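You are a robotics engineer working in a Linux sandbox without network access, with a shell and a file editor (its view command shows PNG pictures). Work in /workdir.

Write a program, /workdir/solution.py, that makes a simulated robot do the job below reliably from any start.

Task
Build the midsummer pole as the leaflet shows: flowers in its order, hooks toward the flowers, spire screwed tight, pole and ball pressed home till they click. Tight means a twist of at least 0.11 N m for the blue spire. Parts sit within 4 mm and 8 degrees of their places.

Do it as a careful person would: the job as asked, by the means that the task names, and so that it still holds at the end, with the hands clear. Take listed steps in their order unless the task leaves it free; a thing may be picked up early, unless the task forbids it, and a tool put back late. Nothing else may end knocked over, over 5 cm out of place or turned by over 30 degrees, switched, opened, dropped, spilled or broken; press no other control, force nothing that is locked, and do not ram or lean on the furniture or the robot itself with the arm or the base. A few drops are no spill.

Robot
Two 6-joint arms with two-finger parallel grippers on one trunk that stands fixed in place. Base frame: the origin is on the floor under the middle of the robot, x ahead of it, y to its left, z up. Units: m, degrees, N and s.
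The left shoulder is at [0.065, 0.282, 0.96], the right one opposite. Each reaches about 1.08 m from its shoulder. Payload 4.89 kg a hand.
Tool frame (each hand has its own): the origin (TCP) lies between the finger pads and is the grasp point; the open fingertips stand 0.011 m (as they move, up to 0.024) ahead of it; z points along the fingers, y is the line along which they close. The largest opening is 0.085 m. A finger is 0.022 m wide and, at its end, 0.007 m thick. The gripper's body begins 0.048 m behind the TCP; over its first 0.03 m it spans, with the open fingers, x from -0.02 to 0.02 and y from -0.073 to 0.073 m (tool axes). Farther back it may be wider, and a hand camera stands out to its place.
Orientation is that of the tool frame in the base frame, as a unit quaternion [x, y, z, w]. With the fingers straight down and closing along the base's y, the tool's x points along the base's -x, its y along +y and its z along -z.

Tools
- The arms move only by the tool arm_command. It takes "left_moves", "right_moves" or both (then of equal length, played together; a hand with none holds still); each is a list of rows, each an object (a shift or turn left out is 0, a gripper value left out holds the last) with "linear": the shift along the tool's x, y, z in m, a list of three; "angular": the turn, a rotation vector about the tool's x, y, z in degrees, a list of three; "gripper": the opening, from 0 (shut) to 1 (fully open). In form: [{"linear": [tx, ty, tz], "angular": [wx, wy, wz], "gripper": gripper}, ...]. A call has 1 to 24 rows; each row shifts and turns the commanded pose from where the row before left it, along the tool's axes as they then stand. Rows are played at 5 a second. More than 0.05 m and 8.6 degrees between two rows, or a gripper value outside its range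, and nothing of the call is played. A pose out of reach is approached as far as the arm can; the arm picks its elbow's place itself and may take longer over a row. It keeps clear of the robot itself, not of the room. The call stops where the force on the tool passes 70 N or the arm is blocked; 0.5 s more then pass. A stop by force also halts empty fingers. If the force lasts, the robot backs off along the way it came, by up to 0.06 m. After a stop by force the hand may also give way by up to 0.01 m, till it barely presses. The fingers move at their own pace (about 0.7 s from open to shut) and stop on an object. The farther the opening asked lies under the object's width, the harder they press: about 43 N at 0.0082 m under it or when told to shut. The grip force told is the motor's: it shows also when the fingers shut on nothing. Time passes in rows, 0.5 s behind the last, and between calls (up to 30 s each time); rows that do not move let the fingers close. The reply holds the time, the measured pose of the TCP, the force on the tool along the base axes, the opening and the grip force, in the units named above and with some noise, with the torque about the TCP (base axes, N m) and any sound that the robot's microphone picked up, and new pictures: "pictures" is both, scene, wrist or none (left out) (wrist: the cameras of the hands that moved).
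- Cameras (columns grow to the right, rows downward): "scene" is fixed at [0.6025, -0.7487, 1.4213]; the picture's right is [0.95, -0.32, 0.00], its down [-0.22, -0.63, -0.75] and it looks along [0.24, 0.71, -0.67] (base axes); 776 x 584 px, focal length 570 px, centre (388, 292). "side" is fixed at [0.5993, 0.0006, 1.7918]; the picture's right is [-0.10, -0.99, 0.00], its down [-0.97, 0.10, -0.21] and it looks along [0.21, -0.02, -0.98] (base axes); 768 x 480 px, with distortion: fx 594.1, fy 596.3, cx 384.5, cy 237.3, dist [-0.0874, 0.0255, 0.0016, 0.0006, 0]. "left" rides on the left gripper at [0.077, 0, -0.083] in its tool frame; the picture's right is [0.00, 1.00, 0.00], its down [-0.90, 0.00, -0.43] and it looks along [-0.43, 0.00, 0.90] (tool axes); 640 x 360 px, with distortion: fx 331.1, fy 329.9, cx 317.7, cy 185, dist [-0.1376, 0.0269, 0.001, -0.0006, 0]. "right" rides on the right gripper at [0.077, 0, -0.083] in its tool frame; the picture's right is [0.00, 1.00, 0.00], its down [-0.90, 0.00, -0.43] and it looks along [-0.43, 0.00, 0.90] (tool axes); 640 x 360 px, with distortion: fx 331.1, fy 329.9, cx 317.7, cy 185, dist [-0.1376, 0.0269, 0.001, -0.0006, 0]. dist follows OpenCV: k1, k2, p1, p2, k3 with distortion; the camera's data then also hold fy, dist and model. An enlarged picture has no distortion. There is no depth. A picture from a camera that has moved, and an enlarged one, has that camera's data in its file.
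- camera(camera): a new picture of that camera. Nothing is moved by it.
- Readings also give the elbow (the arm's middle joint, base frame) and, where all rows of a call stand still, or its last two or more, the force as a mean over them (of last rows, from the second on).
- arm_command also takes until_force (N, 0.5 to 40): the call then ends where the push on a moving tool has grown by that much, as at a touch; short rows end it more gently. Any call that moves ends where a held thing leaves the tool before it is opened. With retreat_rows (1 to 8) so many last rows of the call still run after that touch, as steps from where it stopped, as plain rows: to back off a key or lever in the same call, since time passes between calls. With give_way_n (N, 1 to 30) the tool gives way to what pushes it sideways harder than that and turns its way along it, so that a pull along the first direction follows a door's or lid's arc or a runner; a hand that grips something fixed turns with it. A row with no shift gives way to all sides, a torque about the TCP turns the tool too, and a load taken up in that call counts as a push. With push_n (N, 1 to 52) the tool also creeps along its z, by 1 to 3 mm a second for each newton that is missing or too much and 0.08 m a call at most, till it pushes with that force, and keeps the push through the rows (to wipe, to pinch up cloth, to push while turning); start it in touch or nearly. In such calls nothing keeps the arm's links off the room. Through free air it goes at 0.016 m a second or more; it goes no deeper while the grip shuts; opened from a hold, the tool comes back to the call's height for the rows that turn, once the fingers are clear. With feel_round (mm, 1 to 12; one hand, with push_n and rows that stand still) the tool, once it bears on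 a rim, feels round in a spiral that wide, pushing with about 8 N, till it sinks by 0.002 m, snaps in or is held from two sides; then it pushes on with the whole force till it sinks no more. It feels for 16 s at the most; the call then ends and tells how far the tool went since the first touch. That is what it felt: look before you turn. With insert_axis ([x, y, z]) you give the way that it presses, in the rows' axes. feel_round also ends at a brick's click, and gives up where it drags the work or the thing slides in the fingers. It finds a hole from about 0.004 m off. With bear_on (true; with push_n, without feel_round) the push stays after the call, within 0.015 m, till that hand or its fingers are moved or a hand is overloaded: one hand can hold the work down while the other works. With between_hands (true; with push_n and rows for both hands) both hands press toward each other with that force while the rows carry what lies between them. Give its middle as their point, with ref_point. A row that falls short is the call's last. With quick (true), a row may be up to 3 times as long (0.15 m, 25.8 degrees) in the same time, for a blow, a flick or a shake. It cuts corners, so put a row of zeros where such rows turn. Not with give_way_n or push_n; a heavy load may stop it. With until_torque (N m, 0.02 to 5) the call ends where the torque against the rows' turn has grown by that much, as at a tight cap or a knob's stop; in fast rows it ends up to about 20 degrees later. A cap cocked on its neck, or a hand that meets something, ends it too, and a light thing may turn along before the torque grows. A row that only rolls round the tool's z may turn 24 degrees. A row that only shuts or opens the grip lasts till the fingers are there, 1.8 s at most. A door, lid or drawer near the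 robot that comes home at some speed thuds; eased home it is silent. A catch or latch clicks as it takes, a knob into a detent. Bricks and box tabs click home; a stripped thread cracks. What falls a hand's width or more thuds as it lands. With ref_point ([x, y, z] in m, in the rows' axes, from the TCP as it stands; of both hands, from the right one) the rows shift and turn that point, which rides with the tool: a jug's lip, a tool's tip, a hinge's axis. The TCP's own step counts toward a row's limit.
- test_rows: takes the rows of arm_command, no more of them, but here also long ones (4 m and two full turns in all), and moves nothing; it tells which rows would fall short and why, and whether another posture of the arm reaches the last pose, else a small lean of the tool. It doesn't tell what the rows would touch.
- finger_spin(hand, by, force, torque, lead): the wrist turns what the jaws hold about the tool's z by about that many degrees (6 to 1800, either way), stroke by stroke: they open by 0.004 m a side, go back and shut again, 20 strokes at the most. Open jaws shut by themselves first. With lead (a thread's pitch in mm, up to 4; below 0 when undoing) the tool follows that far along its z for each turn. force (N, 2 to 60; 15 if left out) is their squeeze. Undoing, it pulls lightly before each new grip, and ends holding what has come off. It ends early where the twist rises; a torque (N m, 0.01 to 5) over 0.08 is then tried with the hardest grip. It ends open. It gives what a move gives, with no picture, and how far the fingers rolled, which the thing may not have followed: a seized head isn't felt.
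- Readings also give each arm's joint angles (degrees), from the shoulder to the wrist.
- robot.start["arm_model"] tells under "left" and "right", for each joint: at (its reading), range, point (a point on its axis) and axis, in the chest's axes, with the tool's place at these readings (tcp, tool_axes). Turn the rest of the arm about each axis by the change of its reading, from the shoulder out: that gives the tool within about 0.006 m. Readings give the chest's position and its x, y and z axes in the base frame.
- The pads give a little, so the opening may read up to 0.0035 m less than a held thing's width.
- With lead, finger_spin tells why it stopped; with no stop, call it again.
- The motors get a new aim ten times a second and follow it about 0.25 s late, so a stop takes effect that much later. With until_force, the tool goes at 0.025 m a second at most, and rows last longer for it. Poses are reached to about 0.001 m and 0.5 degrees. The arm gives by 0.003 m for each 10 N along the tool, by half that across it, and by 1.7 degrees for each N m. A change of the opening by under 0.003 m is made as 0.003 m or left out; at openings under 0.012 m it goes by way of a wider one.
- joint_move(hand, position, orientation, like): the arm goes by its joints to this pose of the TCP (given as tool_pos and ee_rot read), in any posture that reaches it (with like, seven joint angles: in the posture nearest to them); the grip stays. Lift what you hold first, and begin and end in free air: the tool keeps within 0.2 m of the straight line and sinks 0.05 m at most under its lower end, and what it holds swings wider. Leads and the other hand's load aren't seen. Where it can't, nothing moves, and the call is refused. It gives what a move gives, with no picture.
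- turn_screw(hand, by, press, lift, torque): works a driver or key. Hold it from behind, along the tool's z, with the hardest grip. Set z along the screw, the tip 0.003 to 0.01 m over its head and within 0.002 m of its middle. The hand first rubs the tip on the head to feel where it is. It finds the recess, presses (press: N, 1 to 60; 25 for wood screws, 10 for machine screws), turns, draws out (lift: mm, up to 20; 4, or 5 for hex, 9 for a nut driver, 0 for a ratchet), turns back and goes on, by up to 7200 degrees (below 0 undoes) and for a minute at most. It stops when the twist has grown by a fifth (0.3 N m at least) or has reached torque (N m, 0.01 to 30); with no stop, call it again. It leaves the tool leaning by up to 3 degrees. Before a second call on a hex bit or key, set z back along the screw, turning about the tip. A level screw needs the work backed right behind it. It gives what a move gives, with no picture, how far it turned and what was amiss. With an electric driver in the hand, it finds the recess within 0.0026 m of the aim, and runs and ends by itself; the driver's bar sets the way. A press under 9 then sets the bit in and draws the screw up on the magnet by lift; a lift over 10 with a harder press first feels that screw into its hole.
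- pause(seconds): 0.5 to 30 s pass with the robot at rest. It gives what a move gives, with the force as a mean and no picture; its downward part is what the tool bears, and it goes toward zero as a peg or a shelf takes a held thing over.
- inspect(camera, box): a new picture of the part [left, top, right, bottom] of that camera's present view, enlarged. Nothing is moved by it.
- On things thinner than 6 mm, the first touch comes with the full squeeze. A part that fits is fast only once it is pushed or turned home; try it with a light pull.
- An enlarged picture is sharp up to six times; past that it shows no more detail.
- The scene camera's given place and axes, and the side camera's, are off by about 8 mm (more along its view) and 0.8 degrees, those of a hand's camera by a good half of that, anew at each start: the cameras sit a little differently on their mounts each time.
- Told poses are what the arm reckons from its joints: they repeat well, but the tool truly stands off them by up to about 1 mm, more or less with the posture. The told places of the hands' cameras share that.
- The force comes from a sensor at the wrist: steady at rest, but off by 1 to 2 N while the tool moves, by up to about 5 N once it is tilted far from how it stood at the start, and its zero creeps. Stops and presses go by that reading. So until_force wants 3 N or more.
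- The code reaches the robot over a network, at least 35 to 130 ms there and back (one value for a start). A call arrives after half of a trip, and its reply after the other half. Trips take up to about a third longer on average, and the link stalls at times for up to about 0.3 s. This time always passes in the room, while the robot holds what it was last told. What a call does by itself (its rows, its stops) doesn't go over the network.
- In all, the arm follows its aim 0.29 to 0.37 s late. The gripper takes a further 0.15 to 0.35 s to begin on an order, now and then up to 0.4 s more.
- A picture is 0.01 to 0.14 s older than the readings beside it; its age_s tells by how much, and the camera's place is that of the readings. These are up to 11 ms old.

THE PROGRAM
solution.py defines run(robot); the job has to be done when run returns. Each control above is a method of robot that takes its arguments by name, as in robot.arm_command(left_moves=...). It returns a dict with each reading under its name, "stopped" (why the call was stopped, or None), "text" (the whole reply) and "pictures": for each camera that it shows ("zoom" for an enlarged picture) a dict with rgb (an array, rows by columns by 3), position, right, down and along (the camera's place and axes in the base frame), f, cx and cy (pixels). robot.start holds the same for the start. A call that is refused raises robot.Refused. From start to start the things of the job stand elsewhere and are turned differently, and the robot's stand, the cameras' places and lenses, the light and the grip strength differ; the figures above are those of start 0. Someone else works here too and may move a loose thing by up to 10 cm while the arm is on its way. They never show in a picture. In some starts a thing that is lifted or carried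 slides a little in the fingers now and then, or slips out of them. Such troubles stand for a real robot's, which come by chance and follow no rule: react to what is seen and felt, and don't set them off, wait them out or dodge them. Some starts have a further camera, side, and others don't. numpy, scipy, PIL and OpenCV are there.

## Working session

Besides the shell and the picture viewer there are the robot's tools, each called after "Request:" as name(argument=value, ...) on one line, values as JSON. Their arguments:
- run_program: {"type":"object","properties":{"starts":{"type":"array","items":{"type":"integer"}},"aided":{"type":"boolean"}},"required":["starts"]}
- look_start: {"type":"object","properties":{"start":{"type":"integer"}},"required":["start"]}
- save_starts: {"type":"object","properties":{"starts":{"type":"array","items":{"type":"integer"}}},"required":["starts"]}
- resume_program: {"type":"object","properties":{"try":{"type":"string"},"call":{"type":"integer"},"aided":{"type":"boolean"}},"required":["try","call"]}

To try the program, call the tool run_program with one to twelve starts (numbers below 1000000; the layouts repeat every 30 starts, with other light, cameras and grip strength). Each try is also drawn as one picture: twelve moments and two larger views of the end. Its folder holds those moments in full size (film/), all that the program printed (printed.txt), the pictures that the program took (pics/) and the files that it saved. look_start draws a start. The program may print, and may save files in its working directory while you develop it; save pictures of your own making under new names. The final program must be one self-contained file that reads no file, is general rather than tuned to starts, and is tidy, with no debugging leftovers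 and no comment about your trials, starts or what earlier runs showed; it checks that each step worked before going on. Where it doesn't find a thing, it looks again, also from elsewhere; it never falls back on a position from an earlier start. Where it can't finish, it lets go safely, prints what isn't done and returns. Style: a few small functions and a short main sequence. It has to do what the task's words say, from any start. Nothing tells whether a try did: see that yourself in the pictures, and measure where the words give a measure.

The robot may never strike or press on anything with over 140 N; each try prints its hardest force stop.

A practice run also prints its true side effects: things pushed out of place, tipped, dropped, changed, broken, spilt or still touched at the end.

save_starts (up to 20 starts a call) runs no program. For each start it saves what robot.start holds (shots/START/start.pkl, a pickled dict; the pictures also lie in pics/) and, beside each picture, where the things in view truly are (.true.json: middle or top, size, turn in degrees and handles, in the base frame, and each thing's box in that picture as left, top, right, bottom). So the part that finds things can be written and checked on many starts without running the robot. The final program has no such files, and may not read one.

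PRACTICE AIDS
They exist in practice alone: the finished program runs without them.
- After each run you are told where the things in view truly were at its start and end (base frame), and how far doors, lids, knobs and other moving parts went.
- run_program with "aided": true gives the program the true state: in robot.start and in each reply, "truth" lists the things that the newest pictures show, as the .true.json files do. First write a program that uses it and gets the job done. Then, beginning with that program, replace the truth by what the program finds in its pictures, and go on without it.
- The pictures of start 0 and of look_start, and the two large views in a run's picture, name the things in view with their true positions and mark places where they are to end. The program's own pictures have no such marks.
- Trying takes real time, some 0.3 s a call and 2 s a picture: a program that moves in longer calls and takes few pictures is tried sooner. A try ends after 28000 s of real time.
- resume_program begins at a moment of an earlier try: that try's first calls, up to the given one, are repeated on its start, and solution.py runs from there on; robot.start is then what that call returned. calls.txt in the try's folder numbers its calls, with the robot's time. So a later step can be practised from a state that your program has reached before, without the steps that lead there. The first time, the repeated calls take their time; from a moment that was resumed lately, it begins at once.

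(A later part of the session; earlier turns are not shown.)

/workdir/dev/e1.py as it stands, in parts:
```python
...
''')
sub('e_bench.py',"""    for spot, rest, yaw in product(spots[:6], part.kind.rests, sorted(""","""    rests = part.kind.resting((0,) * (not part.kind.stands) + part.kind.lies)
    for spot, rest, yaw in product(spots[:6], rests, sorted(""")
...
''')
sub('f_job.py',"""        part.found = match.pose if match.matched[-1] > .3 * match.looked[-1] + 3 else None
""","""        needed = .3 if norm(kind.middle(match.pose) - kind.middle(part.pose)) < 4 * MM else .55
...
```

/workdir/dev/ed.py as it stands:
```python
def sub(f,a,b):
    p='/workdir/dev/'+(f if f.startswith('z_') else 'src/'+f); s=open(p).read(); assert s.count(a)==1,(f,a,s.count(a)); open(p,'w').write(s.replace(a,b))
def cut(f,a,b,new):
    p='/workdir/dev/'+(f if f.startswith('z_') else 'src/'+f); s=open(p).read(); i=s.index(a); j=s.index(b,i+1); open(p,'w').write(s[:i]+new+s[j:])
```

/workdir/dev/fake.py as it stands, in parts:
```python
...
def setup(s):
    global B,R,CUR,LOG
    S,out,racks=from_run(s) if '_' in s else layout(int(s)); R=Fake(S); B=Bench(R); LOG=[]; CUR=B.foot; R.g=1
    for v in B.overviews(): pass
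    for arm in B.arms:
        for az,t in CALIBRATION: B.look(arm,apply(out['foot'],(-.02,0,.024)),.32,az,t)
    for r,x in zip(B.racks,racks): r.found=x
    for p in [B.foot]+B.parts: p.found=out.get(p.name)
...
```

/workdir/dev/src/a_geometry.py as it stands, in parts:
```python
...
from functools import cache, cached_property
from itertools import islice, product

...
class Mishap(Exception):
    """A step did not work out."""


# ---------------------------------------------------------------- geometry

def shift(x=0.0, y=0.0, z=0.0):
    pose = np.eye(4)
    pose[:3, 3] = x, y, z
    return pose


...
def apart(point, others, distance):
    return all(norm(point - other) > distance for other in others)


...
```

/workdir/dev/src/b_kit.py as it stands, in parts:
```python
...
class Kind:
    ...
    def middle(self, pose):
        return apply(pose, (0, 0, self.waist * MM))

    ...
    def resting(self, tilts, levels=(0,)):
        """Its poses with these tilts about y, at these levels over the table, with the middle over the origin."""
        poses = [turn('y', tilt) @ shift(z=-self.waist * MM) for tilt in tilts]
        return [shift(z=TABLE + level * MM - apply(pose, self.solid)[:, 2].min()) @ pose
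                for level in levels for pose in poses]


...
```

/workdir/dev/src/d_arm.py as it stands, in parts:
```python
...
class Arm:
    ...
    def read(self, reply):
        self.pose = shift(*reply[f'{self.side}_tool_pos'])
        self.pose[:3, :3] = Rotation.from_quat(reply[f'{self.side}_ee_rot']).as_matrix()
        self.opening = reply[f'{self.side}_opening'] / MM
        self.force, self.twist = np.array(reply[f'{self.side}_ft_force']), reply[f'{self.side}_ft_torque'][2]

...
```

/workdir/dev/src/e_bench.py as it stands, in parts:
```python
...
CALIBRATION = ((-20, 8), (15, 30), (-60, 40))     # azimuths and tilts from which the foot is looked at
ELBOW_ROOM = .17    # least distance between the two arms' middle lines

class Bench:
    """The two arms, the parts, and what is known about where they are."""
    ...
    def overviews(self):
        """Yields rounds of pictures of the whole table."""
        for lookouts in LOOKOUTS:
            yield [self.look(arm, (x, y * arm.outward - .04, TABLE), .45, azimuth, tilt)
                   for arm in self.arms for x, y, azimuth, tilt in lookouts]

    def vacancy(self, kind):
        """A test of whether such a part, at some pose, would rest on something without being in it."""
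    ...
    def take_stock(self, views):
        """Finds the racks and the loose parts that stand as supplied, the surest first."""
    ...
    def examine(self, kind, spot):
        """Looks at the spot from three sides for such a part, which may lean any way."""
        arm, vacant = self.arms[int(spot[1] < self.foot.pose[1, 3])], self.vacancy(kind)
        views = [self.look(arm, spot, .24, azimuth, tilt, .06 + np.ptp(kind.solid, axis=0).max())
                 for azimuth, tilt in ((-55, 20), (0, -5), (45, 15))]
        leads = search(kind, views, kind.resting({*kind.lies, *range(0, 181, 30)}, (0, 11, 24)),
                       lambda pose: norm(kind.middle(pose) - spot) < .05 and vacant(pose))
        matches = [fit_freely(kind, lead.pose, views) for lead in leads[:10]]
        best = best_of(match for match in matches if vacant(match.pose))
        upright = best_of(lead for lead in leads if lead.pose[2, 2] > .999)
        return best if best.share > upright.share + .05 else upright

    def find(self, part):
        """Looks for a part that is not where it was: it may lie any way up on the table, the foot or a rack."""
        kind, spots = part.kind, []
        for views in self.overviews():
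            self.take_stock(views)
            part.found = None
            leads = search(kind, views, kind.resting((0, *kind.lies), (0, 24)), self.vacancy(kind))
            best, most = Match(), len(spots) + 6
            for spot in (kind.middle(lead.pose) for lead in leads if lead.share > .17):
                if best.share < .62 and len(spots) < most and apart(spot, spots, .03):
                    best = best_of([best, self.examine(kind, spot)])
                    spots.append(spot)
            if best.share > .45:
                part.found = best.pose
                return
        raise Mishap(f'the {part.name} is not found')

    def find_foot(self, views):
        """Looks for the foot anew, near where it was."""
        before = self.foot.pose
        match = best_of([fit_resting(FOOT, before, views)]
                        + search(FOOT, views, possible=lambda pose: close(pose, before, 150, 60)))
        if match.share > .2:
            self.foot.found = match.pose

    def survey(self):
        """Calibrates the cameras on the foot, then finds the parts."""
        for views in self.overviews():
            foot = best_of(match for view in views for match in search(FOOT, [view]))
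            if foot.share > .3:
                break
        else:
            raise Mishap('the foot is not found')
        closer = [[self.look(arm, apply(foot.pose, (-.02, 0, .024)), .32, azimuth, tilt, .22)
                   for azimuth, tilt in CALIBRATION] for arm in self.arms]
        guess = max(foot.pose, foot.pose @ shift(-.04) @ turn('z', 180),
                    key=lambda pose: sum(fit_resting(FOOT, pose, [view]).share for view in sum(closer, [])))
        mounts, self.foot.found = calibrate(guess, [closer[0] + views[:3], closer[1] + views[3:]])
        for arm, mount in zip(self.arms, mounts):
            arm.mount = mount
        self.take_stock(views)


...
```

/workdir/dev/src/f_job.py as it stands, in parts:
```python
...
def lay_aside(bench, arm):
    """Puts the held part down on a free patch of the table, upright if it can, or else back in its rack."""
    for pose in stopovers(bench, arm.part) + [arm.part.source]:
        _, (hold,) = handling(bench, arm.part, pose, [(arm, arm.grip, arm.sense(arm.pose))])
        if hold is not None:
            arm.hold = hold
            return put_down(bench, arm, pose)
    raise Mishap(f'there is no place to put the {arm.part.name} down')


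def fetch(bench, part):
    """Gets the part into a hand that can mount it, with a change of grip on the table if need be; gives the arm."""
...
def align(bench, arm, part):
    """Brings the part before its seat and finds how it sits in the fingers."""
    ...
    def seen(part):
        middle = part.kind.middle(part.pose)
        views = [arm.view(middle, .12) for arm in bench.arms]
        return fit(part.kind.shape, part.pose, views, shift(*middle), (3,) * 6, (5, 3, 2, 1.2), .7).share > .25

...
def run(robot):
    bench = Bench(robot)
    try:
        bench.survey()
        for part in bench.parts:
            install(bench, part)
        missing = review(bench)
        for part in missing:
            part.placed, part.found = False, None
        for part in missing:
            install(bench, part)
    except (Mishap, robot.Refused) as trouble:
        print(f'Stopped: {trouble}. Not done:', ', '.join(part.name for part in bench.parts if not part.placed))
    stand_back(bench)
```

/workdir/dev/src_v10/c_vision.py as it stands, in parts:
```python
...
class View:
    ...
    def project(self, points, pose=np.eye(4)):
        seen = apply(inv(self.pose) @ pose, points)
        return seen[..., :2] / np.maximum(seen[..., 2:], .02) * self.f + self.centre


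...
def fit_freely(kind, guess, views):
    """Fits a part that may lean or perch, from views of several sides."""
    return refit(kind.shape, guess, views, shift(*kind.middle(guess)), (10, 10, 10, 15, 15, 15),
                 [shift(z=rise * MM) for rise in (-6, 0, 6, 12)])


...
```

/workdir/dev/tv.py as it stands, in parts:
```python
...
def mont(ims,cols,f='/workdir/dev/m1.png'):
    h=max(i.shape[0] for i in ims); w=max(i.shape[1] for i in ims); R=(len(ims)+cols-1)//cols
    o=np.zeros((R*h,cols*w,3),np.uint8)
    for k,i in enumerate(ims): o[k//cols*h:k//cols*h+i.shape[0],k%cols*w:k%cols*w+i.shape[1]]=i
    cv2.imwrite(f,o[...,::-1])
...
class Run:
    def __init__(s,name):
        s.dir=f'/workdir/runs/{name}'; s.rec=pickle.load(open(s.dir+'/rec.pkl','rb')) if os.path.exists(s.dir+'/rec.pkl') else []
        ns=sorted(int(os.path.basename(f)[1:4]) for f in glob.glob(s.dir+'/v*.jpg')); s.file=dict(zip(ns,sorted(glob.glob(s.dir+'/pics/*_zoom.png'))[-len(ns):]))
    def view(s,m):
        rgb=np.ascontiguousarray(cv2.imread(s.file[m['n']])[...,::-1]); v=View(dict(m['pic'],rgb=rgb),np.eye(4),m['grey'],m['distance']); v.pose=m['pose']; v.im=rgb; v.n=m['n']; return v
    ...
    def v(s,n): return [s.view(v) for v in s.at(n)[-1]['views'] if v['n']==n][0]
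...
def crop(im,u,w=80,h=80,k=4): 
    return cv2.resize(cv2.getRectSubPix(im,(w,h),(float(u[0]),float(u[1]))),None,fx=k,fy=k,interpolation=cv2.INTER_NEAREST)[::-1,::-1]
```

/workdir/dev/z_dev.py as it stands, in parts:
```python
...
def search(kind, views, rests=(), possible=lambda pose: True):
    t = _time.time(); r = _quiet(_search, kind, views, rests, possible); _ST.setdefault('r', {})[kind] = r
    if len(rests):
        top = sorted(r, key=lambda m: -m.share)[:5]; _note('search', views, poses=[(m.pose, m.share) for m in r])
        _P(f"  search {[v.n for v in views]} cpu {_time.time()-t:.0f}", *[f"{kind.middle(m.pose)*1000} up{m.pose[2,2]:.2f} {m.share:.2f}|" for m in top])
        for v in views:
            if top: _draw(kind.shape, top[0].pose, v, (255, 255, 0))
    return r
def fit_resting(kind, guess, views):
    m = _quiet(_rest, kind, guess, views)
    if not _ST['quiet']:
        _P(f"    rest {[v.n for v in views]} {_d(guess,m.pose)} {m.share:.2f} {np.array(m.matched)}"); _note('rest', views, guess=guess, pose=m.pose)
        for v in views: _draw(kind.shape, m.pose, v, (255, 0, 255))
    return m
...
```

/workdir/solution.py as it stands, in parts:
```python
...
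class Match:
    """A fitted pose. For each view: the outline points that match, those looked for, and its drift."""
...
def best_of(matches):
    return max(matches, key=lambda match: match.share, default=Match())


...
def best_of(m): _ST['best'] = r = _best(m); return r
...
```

```bash
cd /workdir; sed 's/ [a-z]* joints allow.*\]//' runs/042_start23/out.txt > /tmp/o.txt; grep -n "INJECTED\|seen \|missing\|^==\|mishap" /tmp/o.txt | cut -c1-110 | head -40; grep -n -B9 "INJECTED removal of large left" /tmp/o.txt | cut -c1-200; sed -n '/== large left/,$p' /tmp/o.txt | grep "search\|stock" | head -16 | cut -c1-230
```

```text
1:== review
16:  INJECTED removal of white flower
31:  INJECTED removal of large left wreath
45:  INJECTED removal of small left wreath
49:   seen white flower [598, 599] 0.03 [0 6] [115 115] [ 0.1 -0.8 -0.8] [ 0.  -0.1  0. ]
50:   seen blue flower [600, 601] 0.69 [70 70] [94 99] [-1.7 -2.6  0.7] [ 0.3 -0.8 -0.6]
51:   seen yellow flower [602, 603] 0.64 [70 61] [96 98] [0.5 0.6 1. ] [ 0.3 -0.8  0. ]
52:   seen pink flower [604, 605] 0.68 [70 68] [96 97] [0.6 0.2 1.1] [-0.2 -1.  -0.1]
53:   seen red flower [606, 607] 0.69 [73 67] [97 95] [ 1.4 -0.   0.7] [-0.2 -0.9 -0.9]
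54:   seen purple flower [608, 609] 0.67 [72 70] [101 100] [1.4 0.2 0.7] [-0.2 -0.4 -0.6]
55:   seen orange flower [610, 611] 0.70 [77 73] [106  98] [ 1.1 -0.2  0.4] [-0.2 -0.6 -0.3]
56:   seen left birch [612, 613] 0.70 [100 103] [145 136] [-1.2  1.2  1. ] [-0.5  4.4  0.3]
57:   seen right birch [614, 615] 0.75 [111 103] [140 136] [ 1.2  0.6 -0. ] [0.1 0.3 0.7]
58:   seen large left wreath [616, 617] 0.03 [9 3] [259 193] [0.  1.  0.5] [ 0.2 -0.1 -0.1]
59:   seen large right wreath [618, 619] 0.68 [146 194] [227 260] [-0.1  0.9  0.4] [-1.3  0.7  0.1]
60:   seen small left wreath [620, 621] 0.07 [25  9] [241 215] [-1.2  0.8  1.5] [ 0.1 -0.2 -0.3]
61:   seen small right wreath [622, 623] 0.63 [176 105] [228 206] [ 3.3 -0.3  0.5] [ 0.1 -0.  -0.1]
65:   seen white flower [630, 631] 0.06 [ 0 14] [105 112] [ 2.1 -2.9 -1.8] [-1.5 -2.2  0.2]
66:   seen large left wreath [632, 633] 0.04 [ 8 12] [256 202] [ 0.8  0.2 -0.1] [ 0.1 -1.4  0.6]
67:   seen small left wreath [634, 635] 0.06 [24  3] [221 187] [ 0.6 -2.5  0.1] [-0.3 -0.1  1. ]
68:   missing ['white flower', 'large left wreath', 'small left wreath']
69:== white flower after call 635 t=1174.0
110:== large left wreath after call 685 t=1309.4
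190:! mishap: the large left wreath is not found
270:! mishap: the large left wreath is not found
349:! mishap: the large left wreath is not found
432:! mishap: the large left wreath is not found
512:! mishap: there is no way to take the large left wreath
590:! mishap: the large left wreath is not found
591:! mishap: the large left wreath could not be mounted
22-  569 t=1108.6 l grasp<fetch n=3 p=[878.6  61.1 954.9] F=[-1.5 -0.4  0.1] T=[0.06, -0.17, 0.07] o=64.4
23-  570 t=1112.0 l grasp<fetch n=3 p=[916.6  52.3 909.7] F=[-1.8 -0.7  0.1] T=[0.08, -0.19, 0.12] o=64.4
24-  571 t=1114.0 l set_fingers<grasp n=1 p=[916.6  52.3 909.7] F=[-1.9 -1.   0.1] T=[0.11, -0.19, 0.14] o=50.4
25-  572 t=1115.6 l withdraw<fetch n=3 p=[916.5  52.5 927.6] F=[-1.9 -0.7 -0.4] T=[0.07, -0.24, 0.09] o=50.4
26-  573 t=1117.9 l withdraw<fetch n=3 p=[883.7  60.6 927.6] F=[-1.4 -0.6 -0.3] T=[0.07, -0.19, 0.09] o=50.4
27-  575 t=1123.8 l travel<put_down n=17 p=[756.4 304.1 821.1] F=[-1.5 -1.5 -0.5] T=[0.15, -0.2, 0.1] o=50.4
28-  576 t=1127.2 l put_down<lay_aside n=15 p=[756.9 303.9 787.5] F=[-2.4 -1.4  1.2] T=[0.09, -0.26, 0.05] o=50.4 stopped in row 14 (left hand): the force on the tool changed by as much as was asked
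29-  577 t=1128.5 l set_fingers<let_go n=1 p=[756.9 303.9 787.5] F=[-2.  -1.  -0.5] T=[0.09, -0.26, 0.05] o=60.4
30-  578 t=1129.8 l let_go<put_down n=3 p=[721.  289.1 832.8] F=[-1.4 -1.  -0.7] T=[0.1, -0.21, 0.04] o=60.4
31:  INJECTED removal of large left wreath
  stock rack [936.6 266.3 740. ] 175 [90, 60, 36, 12]
  stock rack [ 940.2 -362.7  740. ] -2 [88, 58, 38, 35]
  stock rack [779.2 275.  740. ] 23 [85, 42, 42, 32]
  stock large left wreath NO [30, 30, 29, 28]
  stock small left wreath [792.4 242.4 746. ] 23 [63, 26, 22, 21]
  search [688, 691, 694, 697, 700, 703] cpu 52 [1069.2   96.5  771.3] up1.00 0.30| [842.  -79.3 771.3] up1.00 0.30| [951.5 -47.6 768.7] up0.00 0.30| [951.5 -47.6 768.7] up-0.00 0.30| [950.7 -47.4 768.7] up-0.00 0.29|
  search [706, 709, 712] cpu 25 [1069.8   50.7  771.3] up1.00 0.21| [1066.3   51.   765.8] up1.00 0.21| [1066.3   51.   765.8] up-1.00 0.21| [1066.3   51.   765.8] up-1.00 0.21| [1082.    52.1  774. ] up-0.87 0.19|
  search [715, 718, 721] cpu 32 [ 827.4 -119.9  774. ] up-0.87 0.17| [ 827.4 -119.9  774. ] up0.87 0.17| [846.9 -45.6 774. ] up-0.87 0.17| [846.9 -45.6 774. ] up0.87 0.17| [ 827.9 -121.3  771.3] up1.00 0.15|
  search [724, 727, 730] cpu 16 [946.  -46.4 779.3] up-0.50 0.18| [946.  -46.4 779.3] up0.50 0.18| [970.1 -32.1 766.3] up-0.50 0.17| [970.1 -32.1 766.3] up0.50 0.17| [946.5 -42.1 779.3] up-0.50 0.16|
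  search [735, 738, 741] cpu 26 [840.5 -40.3 774. ] up-0.87 0.23| [840.5 -40.3 774. ] up0.87 0.23| [840.2 -41.4 774. ] up-0.87 0.22| [840.2 -41.4 774. ] up0.87 0.22| [849.4  -4.  774. ] up-0.87 0.17|
  search [747, 750, 753] cpu 32 [832.8 -86.6 787. ] up-0.87 0.13| [832.8 -86.6 787. ] up0.87 0.13| [ 833.  -153.1  776.9] up1.00 0.13| [ 833.  -153.1  776.9] up-1.00 0.13| [ 833.  -153.1  776.9] up-1.00 0.13|
  search [758, 761, 764] cpu 27 [842.3 -33.8 774. ] up-0.87 0.24| [842.3 -33.8 774. ] up0.87 0.24| [848.8  -7.9 774. ] up-0.87 0.19| [848.8  -7.9 774. ] up0.87 0.19| [857.5  27.9 774. ] up-0.87 0.19|
  stock rack [937.  266.1 740. ] 175 [83, 49, 32, 22]
  stock rack [ 940.9 -362.8  740. ] -2 [79, 58, 34, 32]
  stock rack [778.8 276.  740. ] 24 [72, 43, 38, 35]
  stock large left wreath NO [30, 27, 25, 25]
```

```bash
cd /workdir; export OMP_NUM_THREADS=1; for f in runs/0[234]*/out.txt; do awk -v f=$f '/^== /{n=0} /mishap: the .* is not found/{n++} /^  found /{if(n)print f, n, $0}' $f; done | cut -c1-150; cat > dev/t34.py <<'E'
exec(open('/workdir/dev/tv.py').read())
d='/workdir/runs/042_start23'; R=Run('042_start23'); S=pickle.load(open(d+'/state685.pkl','rb'))
class Rb: start=pickle.load(open(d+'/start.pkl','rb'))
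B=Bench(Rb)
for r,x in zip(B.racks,S['racks']): r.found=x
for p in [B.foot]+B.parts: p.found,p.placed,p.slack=S['parts'][p.name]
r=[r for r in R.rec if r['what']=='search' and r['views'][0]['n']==688][0]; vs=[R.view(v) for v in r['views']]
part=[p for p in B.parts if p.name=='large left wreath'][0]; part.found=None; k=part.kind
t=time.time(); L=search(k,vs,k.resting((90,),(11,)),B.vacancy(k)); print(time.time()-t,[(k.middle(m.pose).round(3),round(m.share,2)) for m in L[:4]])
true=shift(.734,.293,0)@k.resting((90,),(11,))[0]; print(B.vacancy(k)(true),fit_resting(k,true,vs).share, fit_freely(k,true,vs).share, k.middle(fit_freely(k,true,vs).pose))
mont([crop(v.im,v.project(np.array([.734,.293,.754])),130,130,3) for v in vs[:3]],3)
E
timeout 300 python dev/t34.py
```

```text
runs/027_start11/out.txt 2   found small right wreath [709.8 124.8 766.4] axis [0.0, -0.0, 1.0]
runs/027_start11/out.txt 3   found small right wreath [709.8 125.1 766.4] axis [0.0, -0.0, 1.0]
runs/027_start11/out.txt 3   found small right wreath [709.8 124.9 766.4] axis [-0.0, -0.0, 1.0]
runs/030_start40/out.txt 1   found purple flower [874.5 236.7 816.1] axis [-0.01, -0.0, 1.0]
runs/042_start23/out.txt 4   found large left wreath [1122.3  126.   743.4] axis [0.53, -0.7, -0.48]
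42.30027437210083 [(array([ 0.71, -0.63,  0.77]), np.float64(0.33)), (array([ 0.6 , -0.58,  0.77]), np.float64(0.32)), (array([ 0.68, -0.59,  0.77]), np.float64(0.28)), (array([ 0.6 , -0.59,  0.76]), np.float64(0.26))]
True 0.03115264797507788 0.037238169123351435 [0.74 0.3  0.76]
```

View /workdir/dev/m1.png

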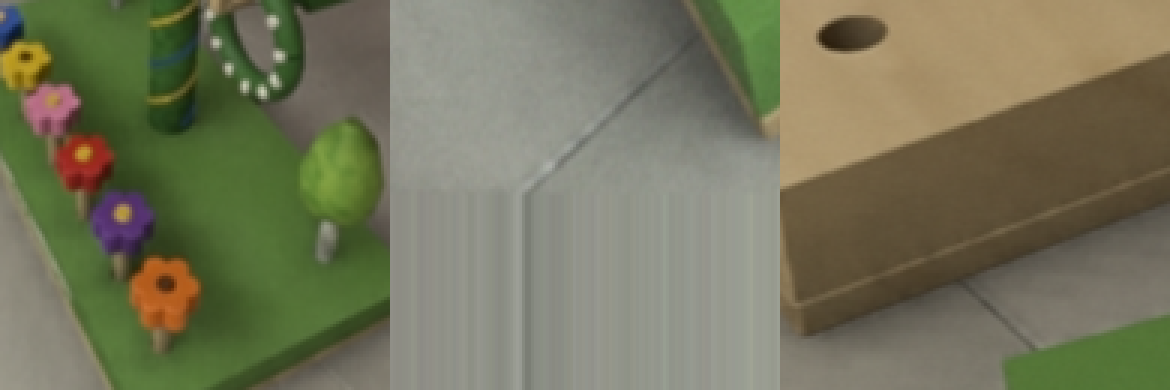

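```bash
cd /workdir; export OMP_NUM_THREADS=1; ls runs/042_start23/pics | grep png | head -4; ls runs/042_start23/pics | grep -c zoom.png; ls runs/042_start23/v*.jpg | wc -l; python - <<'E'
s=open('/workdir/dev/tv.py').read()
s=s.replace("int(os.path.basename(f)[1:4])","int(os.path.basename(f)[1:].split('_')[0])").replace("sorted(glob.glob(s.dir+'/pics/*_zoom.png'))","sorted(glob.glob(s.dir+'/pics/*_zoom.png'),key=lambda f:int(os.path.basename(f).split('_')[0]))")
open('/workdir/dev/tv.py','w').write(s)
E
timeout 300 python dev/t34.py
```

```text
1001_zoom.png
1004_zoom.png
1007_zoom.png
1010_zoom.png
342
341
25.711154222488403 [(array([0.73, 0.29, 0.76]), np.float64(0.36)), (array([0.73, 0.29, 0.76]), np.float64(0.36)), (array([0.73, 0.29, 0.76]), np.float64(0.36)), (array([0.73, 0.29, 0.76]), np.float64(0.36))]
True 0.3607230895645029 0.41887417218543044 [0.73 0.29 0.75]
```

View /workdir/dev/m1.png

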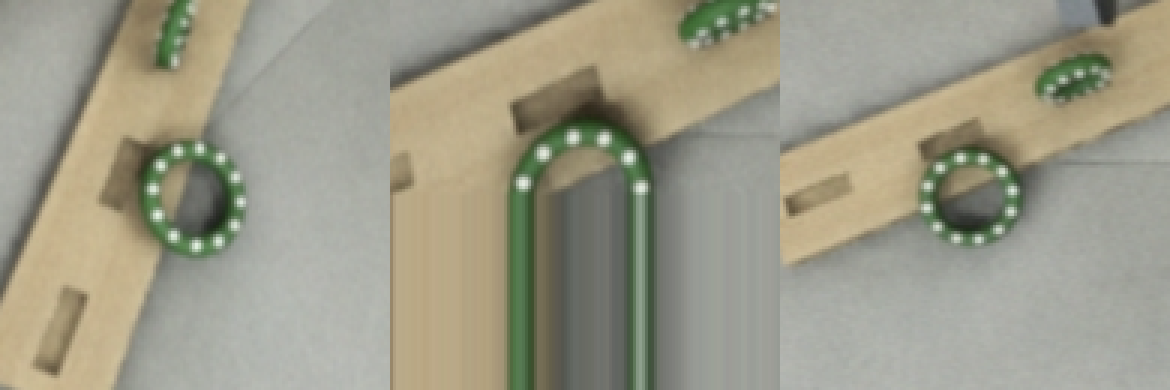

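```bash
cd /workdir; export OMP_NUM_THREADS=1; python - <<'E'
exec(open('/workdir/dev/ed.py').read())
sub('a_geometry.py','''    """A step did not work out."""
''','''    """A step did not work out."""


class Lost(Exception):
    """Something that is needed is nowhere to be seen."""
''')
sub('a_geometry.py','import islice, product','import chain, islice, product')
cut('e_bench.py',"        for views in self.overviews():\n            self.take_stock(views)","    def find_foot(","""        for views in chain(self.overviews(), self.overviews()):
            self.take_stock(views)
            part.found = None
            leads = search(kind, views, kind.resting((0, *kind.lies), LEVELS), self.vacancy(kind))
            best, just_seen, spots = Match(), spots, []
            for spot in (kind.middle(lead.pose) for lead in leads if lead.share > .17):
                if best.share < .62 and len(spots) < 6 and apart(spot, just_seen + spots, .03):
                    best = best_of([best, self.examine(kind, spot)])
                    spots.append(spot)
            if best.share > .45:
                part.found = best.pose
                return
        raise Lost(f'the {part.name} is not found')

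""")
sub('e_bench.py',"range(0, 181, 30)}, (0, 11, 24)),","range(0, 181, 30)}, LEVELS),")
sub('e_bench.py',"raise Mishap('the foot is not found')","raise Lost('the foot is not found')")
sub('e_bench.py',"ELBOW_ROOM = .17    #","LEVELS = (0, 11, 24)    # heights of the table, the racks and the foot\nELBOW_ROOM = .17        #")
sub('f_job.py',"    except (Mishap, robot.Refused) as trouble:\n        print(f'Stopped","    except (Mishap, Lost, robot.Refused) as trouble:\n        print(f'Stopped")
sub('f_job.py',"""            arm.hold = hold
            return put_down""","""            arm.hold = min(arm.part.kind.turns @ arm.hold, key=lambda twin: norm(twin - hold))
            return put_down""")
E
awk 'length>120{print FILENAME": "FNR": "length}' dev/src/*.py; python -m pyflakes dev/src/../../solution.py 2>/dev/null | head -3; dev/build.sh; python -m pyflakes solution.py 2>&1 | head; cat > dev/t35.py <<'E'
import sys; sys.argv=['x']
src=open('/workdir/dev/fake.py').read().split("if __name__")[0]; exec(src)
setup('3')
for CUR in B.parts:
    if CUR.found is None: continue
    if CUR.name in ('white flower','pole','sleeve','ball','large left wreath','long bar'):
        arm=fetch(B,CUR); align(B,arm,CUR); before=CUR.found.copy(); lay_aside(B,arm)
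        print(CUR.name,'laid at',None if CUR.found is None else (CUR.found[:3,3].round(3),CUR.found[2,2].round(2)),flush=True)
    CUR.placed=True
E
timeout 400 python dev/t35.py; rm -rf dev/src_v11; cp -r dev/src dev/src_v11
```

```text
1318 solution.py
python3.13: No module named pyflakes
white flower laid at (array([0.88, 0.16, 0.75]), np.float64(1.0))
pole laid at (array([ 1.05, -0.31,  0.75]), np.float64(1.0))
long bar laid at (array([ 0.69, -0.36,  0.74]), np.float64(1.0))
sleeve laid at (array([ 0.84, -0.48,  0.74]), np.float64(1.0))
ball laid at None
large left wreath laid at (array([0.77, 0.38, 0.75]), np.float64(1.0))
```

Request:
run_program(starts=[101,104,107,110])

```text
start 101: the program ran to its end; ended at 992 s after 547 calls; force stops 0; side effects: none; picture: runs/043_start101/film.png
truly, at the start (base frame, m): pole foot middle [0.844, -0.045, 0.752], turned -95.0 degrees; long crossbar middle [0.713, -0.286, 0.747], turned -85.0 degrees; large wreath middle [0.721, 0.363, 0.771], turned -96.0 degrees; large wreath middle [0.713, 0.292, 0.771], turned -96.0 degrees; short crossbar middle [0.94, -0.312, 0.747], turned -96.0 degrees; small wreath middle [0.705, 0.22, 0.766], turned -96.0 degrees; small wreath middle [0.697, 0.149, 0.766], turned -96.0 degrees; pole sleeve middle [0.799, -0.34, 0.763], turned -70.0 degrees; white flower middle [0.912, 0.167, 0.775], turned -74.0 degrees; blue flower middle [0.943, 0.266, 0.775], turned -74.0 degrees; yellow flower middle [0.864, 0.334, 0.775], turned -74.0 degrees; pink flower middle [0.959, 0.21, 0.775], turned -74.0 degrees; red flower middle [0.896, 0.222, 0.775], turned -74.0 degrees; purple flower middle [0.88, 0.278, 0.775], turned -74.0 degrees; orange flower middle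 [0.928, 0.322, 0.775], turned -74.0 degrees; little birch middle [1.052, -0.164, 0.796], turned -88.0 degrees
truly, at the end (base frame, m): pole foot middle [0.848, -0.047, 0.752], turned -99.0 degrees; long crossbar middle [0.852, -0.048, 0.915], turned -100.0 degrees; large wreath middle [0.827, -0.136, 0.898], turned -101.0 degrees; large wreath middle [0.858, 0.045, 0.898], turned -102.0 degrees; short crossbar middle [0.852, -0.047, 0.975], turned -100.0 degrees; small wreath middle [0.835, -0.087, 0.963], turned -100.0 degrees; small wreath middle [0.85, -0.004, 0.964], turned -102.0 degrees; pole sleeve middle [0.867, -0.05, 0.945], turned -63.0 degrees; white flower middle [0.819, 0.071, 0.775], turned -98.0 degrees; blue flower middle [0.813, 0.033, 0.775], turned -159.0 degrees; yellow flower middle [0.808, -0.003, 0.775], turned -159.0 degrees; pink flower middle [0.802, -0.04, 0.775], turned -159.0 degrees; red flower middle [0.796, -0.076, 0.775], turned -158.0 degrees; purple flower middle [0.79, -0.113, 0.775], turned -159.0 degrees; orange flower middle [0.785, -0.15, 0.775], turned -159.0 degrees; little birch middle [0.903, 0.051, 0.796], turned -81.0 degrees

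start 104: the program ran to its end; ended at 1037 s after 556 calls; force stops 0; side effects: none; picture: runs/043_start104/film.png
truly, at the start (base frame, m): pole foot middle [0.882, -0.032, 0.752], turned -86.0 degrees; long crossbar middle [0.671, -0.323, 0.747], turned -98.0 degrees; large wreath middle [0.729, 0.38, 0.771], turned -73.0 degrees; large wreath middle [0.75, 0.311, 0.771], turned -73.0 degrees; short crossbar middle [0.797, -0.312, 0.747], turned -91.0 degrees; small wreath middle [0.771, 0.242, 0.766], turned -73.0 degrees; small wreath middle [0.793, 0.173, 0.766], turned -73.0 degrees; pole sleeve middle [0.777, -0.437, 0.763], turned -73.0 degrees; white flower middle [0.899, 0.169, 0.775], turned -87.0 degrees; blue flower middle [0.952, 0.26, 0.775], turned -87.0 degrees; yellow flower middle [0.889, 0.343, 0.775], turned -87.0 degrees; pink flower middle [0.956, 0.202, 0.775], turned -87.0 degrees; red flower middle [0.896, 0.227, 0.775], turned -87.0 degrees; purple flower middle [0.892, 0.285, 0.775], turned -87.0 degrees; orange flower middle [0.949, 0.317, 0.775], turned -87.0 degrees; little birch middle [0.927, -0.237, 0.796], turned -77.0 degrees
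truly, at the end (base frame, m): pole foot middle [0.884, -0.032, 0.752], turned -91.0 degrees; long crossbar middle [0.889, -0.032, 0.915], turned -92.0 degrees; large wreath middle [0.877, -0.124, 0.898], turned -91.0 degrees; large wreath middle [0.883, 0.06, 0.898], turned -92.0 degrees; short crossbar middle [0.889, -0.032, 0.975], turned -92.0 degrees; small wreath middle [0.878, -0.073, 0.963], turned -94.0 degrees; small wreath middle [0.881, 0.011, 0.963], turned -91.0 degrees; pole sleeve middle [0.903, -0.033, 0.945], turned -47.0 degrees; white flower middle [0.841, 0.08, 0.775], turned -91.0 degrees; blue flower middle [0.84, 0.042, 0.775], turned -151.0 degrees; yellow flower middle [0.84, 0.007, 0.775], turned -152.0 degrees; pink flower middle [0.839, -0.031, 0.775], turned -150.0 degrees; red flower middle [0.838, -0.068, 0.775], turned -152.0 degrees; purple flower middle [0.837, -0.105, 0.775], turned -152.0 degrees; orange flower middle [0.836, -0.142, 0.775], turned -152.0 degrees; little birch middle [0.927, 0.072, 0.796], turned -62.0 degrees

start 107: the program ran to its end; ended at 991 s after 573 calls; force stops 0; side effects: none; picture: runs/043_start107/film.png
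truly, at the start (base frame, m): pole foot middle [0.887, -0.06, 0.752], turned -87.0 degrees; long crossbar middle [0.722, -0.327, 0.747], turned -72.0 degrees; large wreath middle [0.774, 0.373, 0.771], turned -87.0 degrees; large wreath middle [0.778, 0.301, 0.771], turned -87.0 degrees; short crossbar middle [0.835, -0.317, 0.747], turned -93.0 degrees; small wreath middle [0.781, 0.229, 0.766], turned -87.0 degrees; small wreath middle [0.784, 0.157, 0.766], turned -87.0 degrees; pole sleeve middle [0.827, -0.41, 0.763], turned -76.0 degrees; white flower middle [0.877, 0.14, 0.775], turned -95.0 degrees; blue flower middle [0.942, 0.221, 0.775], turned -95.0 degrees; yellow flower middle [0.892, 0.313, 0.775], turned -95.0 degrees; pink flower middle [0.937, 0.164, 0.775], turned -95.0 degrees; red flower middle [0.882, 0.197, 0.775], turned -95.0 degrees; purple flower middle [0.887, 0.255, 0.775], turned -95.0 degrees; orange flower middle [0.947, 0.279, 0.775], turned -95.0 degrees; little birch middle [0.969, -0.277, 0.796], turned -100.0 degrees
truly, at the end (base frame, m): pole foot middle [0.89, -0.061, 0.752], turned -90.0 degrees; long crossbar middle [0.894, -0.062, 0.915], turned -91.0 degrees; large wreath middle [0.885, 0.031, 0.899], turned -91.0 degrees; large wreath middle [0.883, -0.154, 0.898], turned -91.0 degrees; short crossbar middle [0.895, -0.061, 0.975], turned -91.0 degrees; small wreath middle [0.885, -0.019, 0.963], turned -91.0 degrees; small wreath middle [0.884, -0.103, 0.963], turned -91.0 degrees; pole sleeve middle [0.909, -0.062, 0.945], turned -54.0 degrees; white flower middle [0.844, 0.05, 0.775], turned -88.0 degrees; blue flower middle [0.844, 0.013, 0.775], turned -150.0 degrees; yellow flower middle [0.844, -0.024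, 0.775], turned -150.0 degrees; pink flower middle [0.844, -0.061, 0.775], turned -150.0 degrees; red flower middle [0.844, -0.098, 0.775], turned -151.0 degrees; purple flower middle [0.844, -0.135, 0.775], turned -151.0 degrees; orange flower middle [0.843, -0.172, 0.775], turned -151.0 degrees; little birch middle [0.931, 0.043, 0.796], turned -85.0 degrees

start 110: the program ran to its end; ended at 958 s after 548 calls; force stops 0; side effects: none; picture: runs/043_start110/film.png
truly, at the start (base frame, m): pole foot middle [0.864, -0.033, 0.752], turned -88.0 degrees; long crossbar middle [0.695, -0.352, 0.747], turned -105.0 degrees; large wreath middle [0.723, 0.348, 0.771], turned -104.0 degrees; large wreath middle [0.706, 0.278, 0.771], turned -104.0 degrees; short crossbar middle [0.812, -0.283, 0.747], turned -119.0 degrees; small wreath middle [0.689, 0.208, 0.766], turned -104.0 degrees; small wreath middle [0.672, 0.138, 0.766], turned -104.0 degrees; pole sleeve middle [0.913, -0.303, 0.763], turned -60.0 degrees; white flower middle [0.877, 0.184, 0.775], turned -87.0 degrees; blue flower middle [0.931, 0.273, 0.775], turned -87.0 degrees; yellow flower middle [0.87, 0.358, 0.775], turned -87.0 degrees; pink flower middle [0.934, 0.215, 0.775], turned -87.0 degrees; red flower middle [0.875, 0.242, 0.775], turned -87.0 degrees; purple flower middle [0.872, 0.3, 0.775], turned -87.0 degrees; orange flower middle [0.929, 0.331, 0.775], turned -87.0 degrees; little birch middle [1.056, -0.178, 0.796], turned -100.0 degrees
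truly, at the end (base frame, m): pole foot middle [0.874, -0.037, 0.752], turned -93.0 degrees; long crossbar middle [0.879, -0.038, 0.915], turned -93.0 degrees; large wreath middle [0.875, 0.055, 0.899], turned -93.0 degrees; large wreath middle [0.864, -0.128, 0.898], turned -94.0 degrees; short crossbar middle [0.879, -0.038, 0.975], turned -93.0 degrees; small wreath middle [0.871, 0.005, 0.963], turned -94.0 degrees; small wreath middle [0.867, -0.079, 0.963], turned -94.0 degrees; pole sleeve middle [0.894, -0.038, 0.945], turned -53.0 degrees; white flower middle [0.835, 0.077, 0.775], turned -92.0 degrees; blue flower middle [0.833, 0.039, 0.775], turned -154.0 degrees; yellow flower middle [0.831, 0.003, 0.775], turned -154.0 degrees; pink flower middle [0.829, -0.035, 0.775], turned -153.0 degrees; red flower middle [0.827, -0.072, 0.775], turned -154.0 degrees; purple flower middle [0.824, -0.108, 0.775], turned -153.0 degrees; orange flower middle [0.823, -0.145, 0.775], turned -153.0 degrees; little birch middle [0.921, 0.066, 0.796], turned -102.0 degrees
```

```bash
cd /workdir; cat runs/043*/printed.txt; cat dev/last.py; python dev/last.py 043
```

```text
# last.py RUN : per start, the end scene (crop) and the last two enlarged pictures
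import sys,glob,os,cv2,numpy as np
rows=[]
ds=sorted(glob.glob(f'/workdir/runs/{sys.argv[1]}_start*'),key=lambda d:int(d.split('start')[1]))
if len(sys.argv)>2: ds=[d for d in ds if d.split('start')[1] in sys.argv[2:]]
for d in ds:
    z=sorted(glob.glob(d+'/pics/*zoom*.png'),key=lambda p:int(os.path.basename(p).split('_')[0]))[-2:]
    f=sorted(p for p in glob.glob(d+'/film/*') if p[-3:] in('png','jpg'))
    ims=[cv2.imread(p) for p in [f[11]]+z]
    ims=[cv2.resize(i,(int(i.shape[1]*330/i.shape[0]),330)) for i in ims]
    r=np.hstack(ims); cv2.putText(r,d.split('/')[-1],(5,20),0,.6,(255,255,255),2); rows.append(r)
w=max(r.shape[1] for r in rows)
cv2.imwrite('/workdir/dev/m1.png',np.vstack([np.pad(r,((0,4),(0,w-r.shape[1]),(0,0))) for r in rows]))
```

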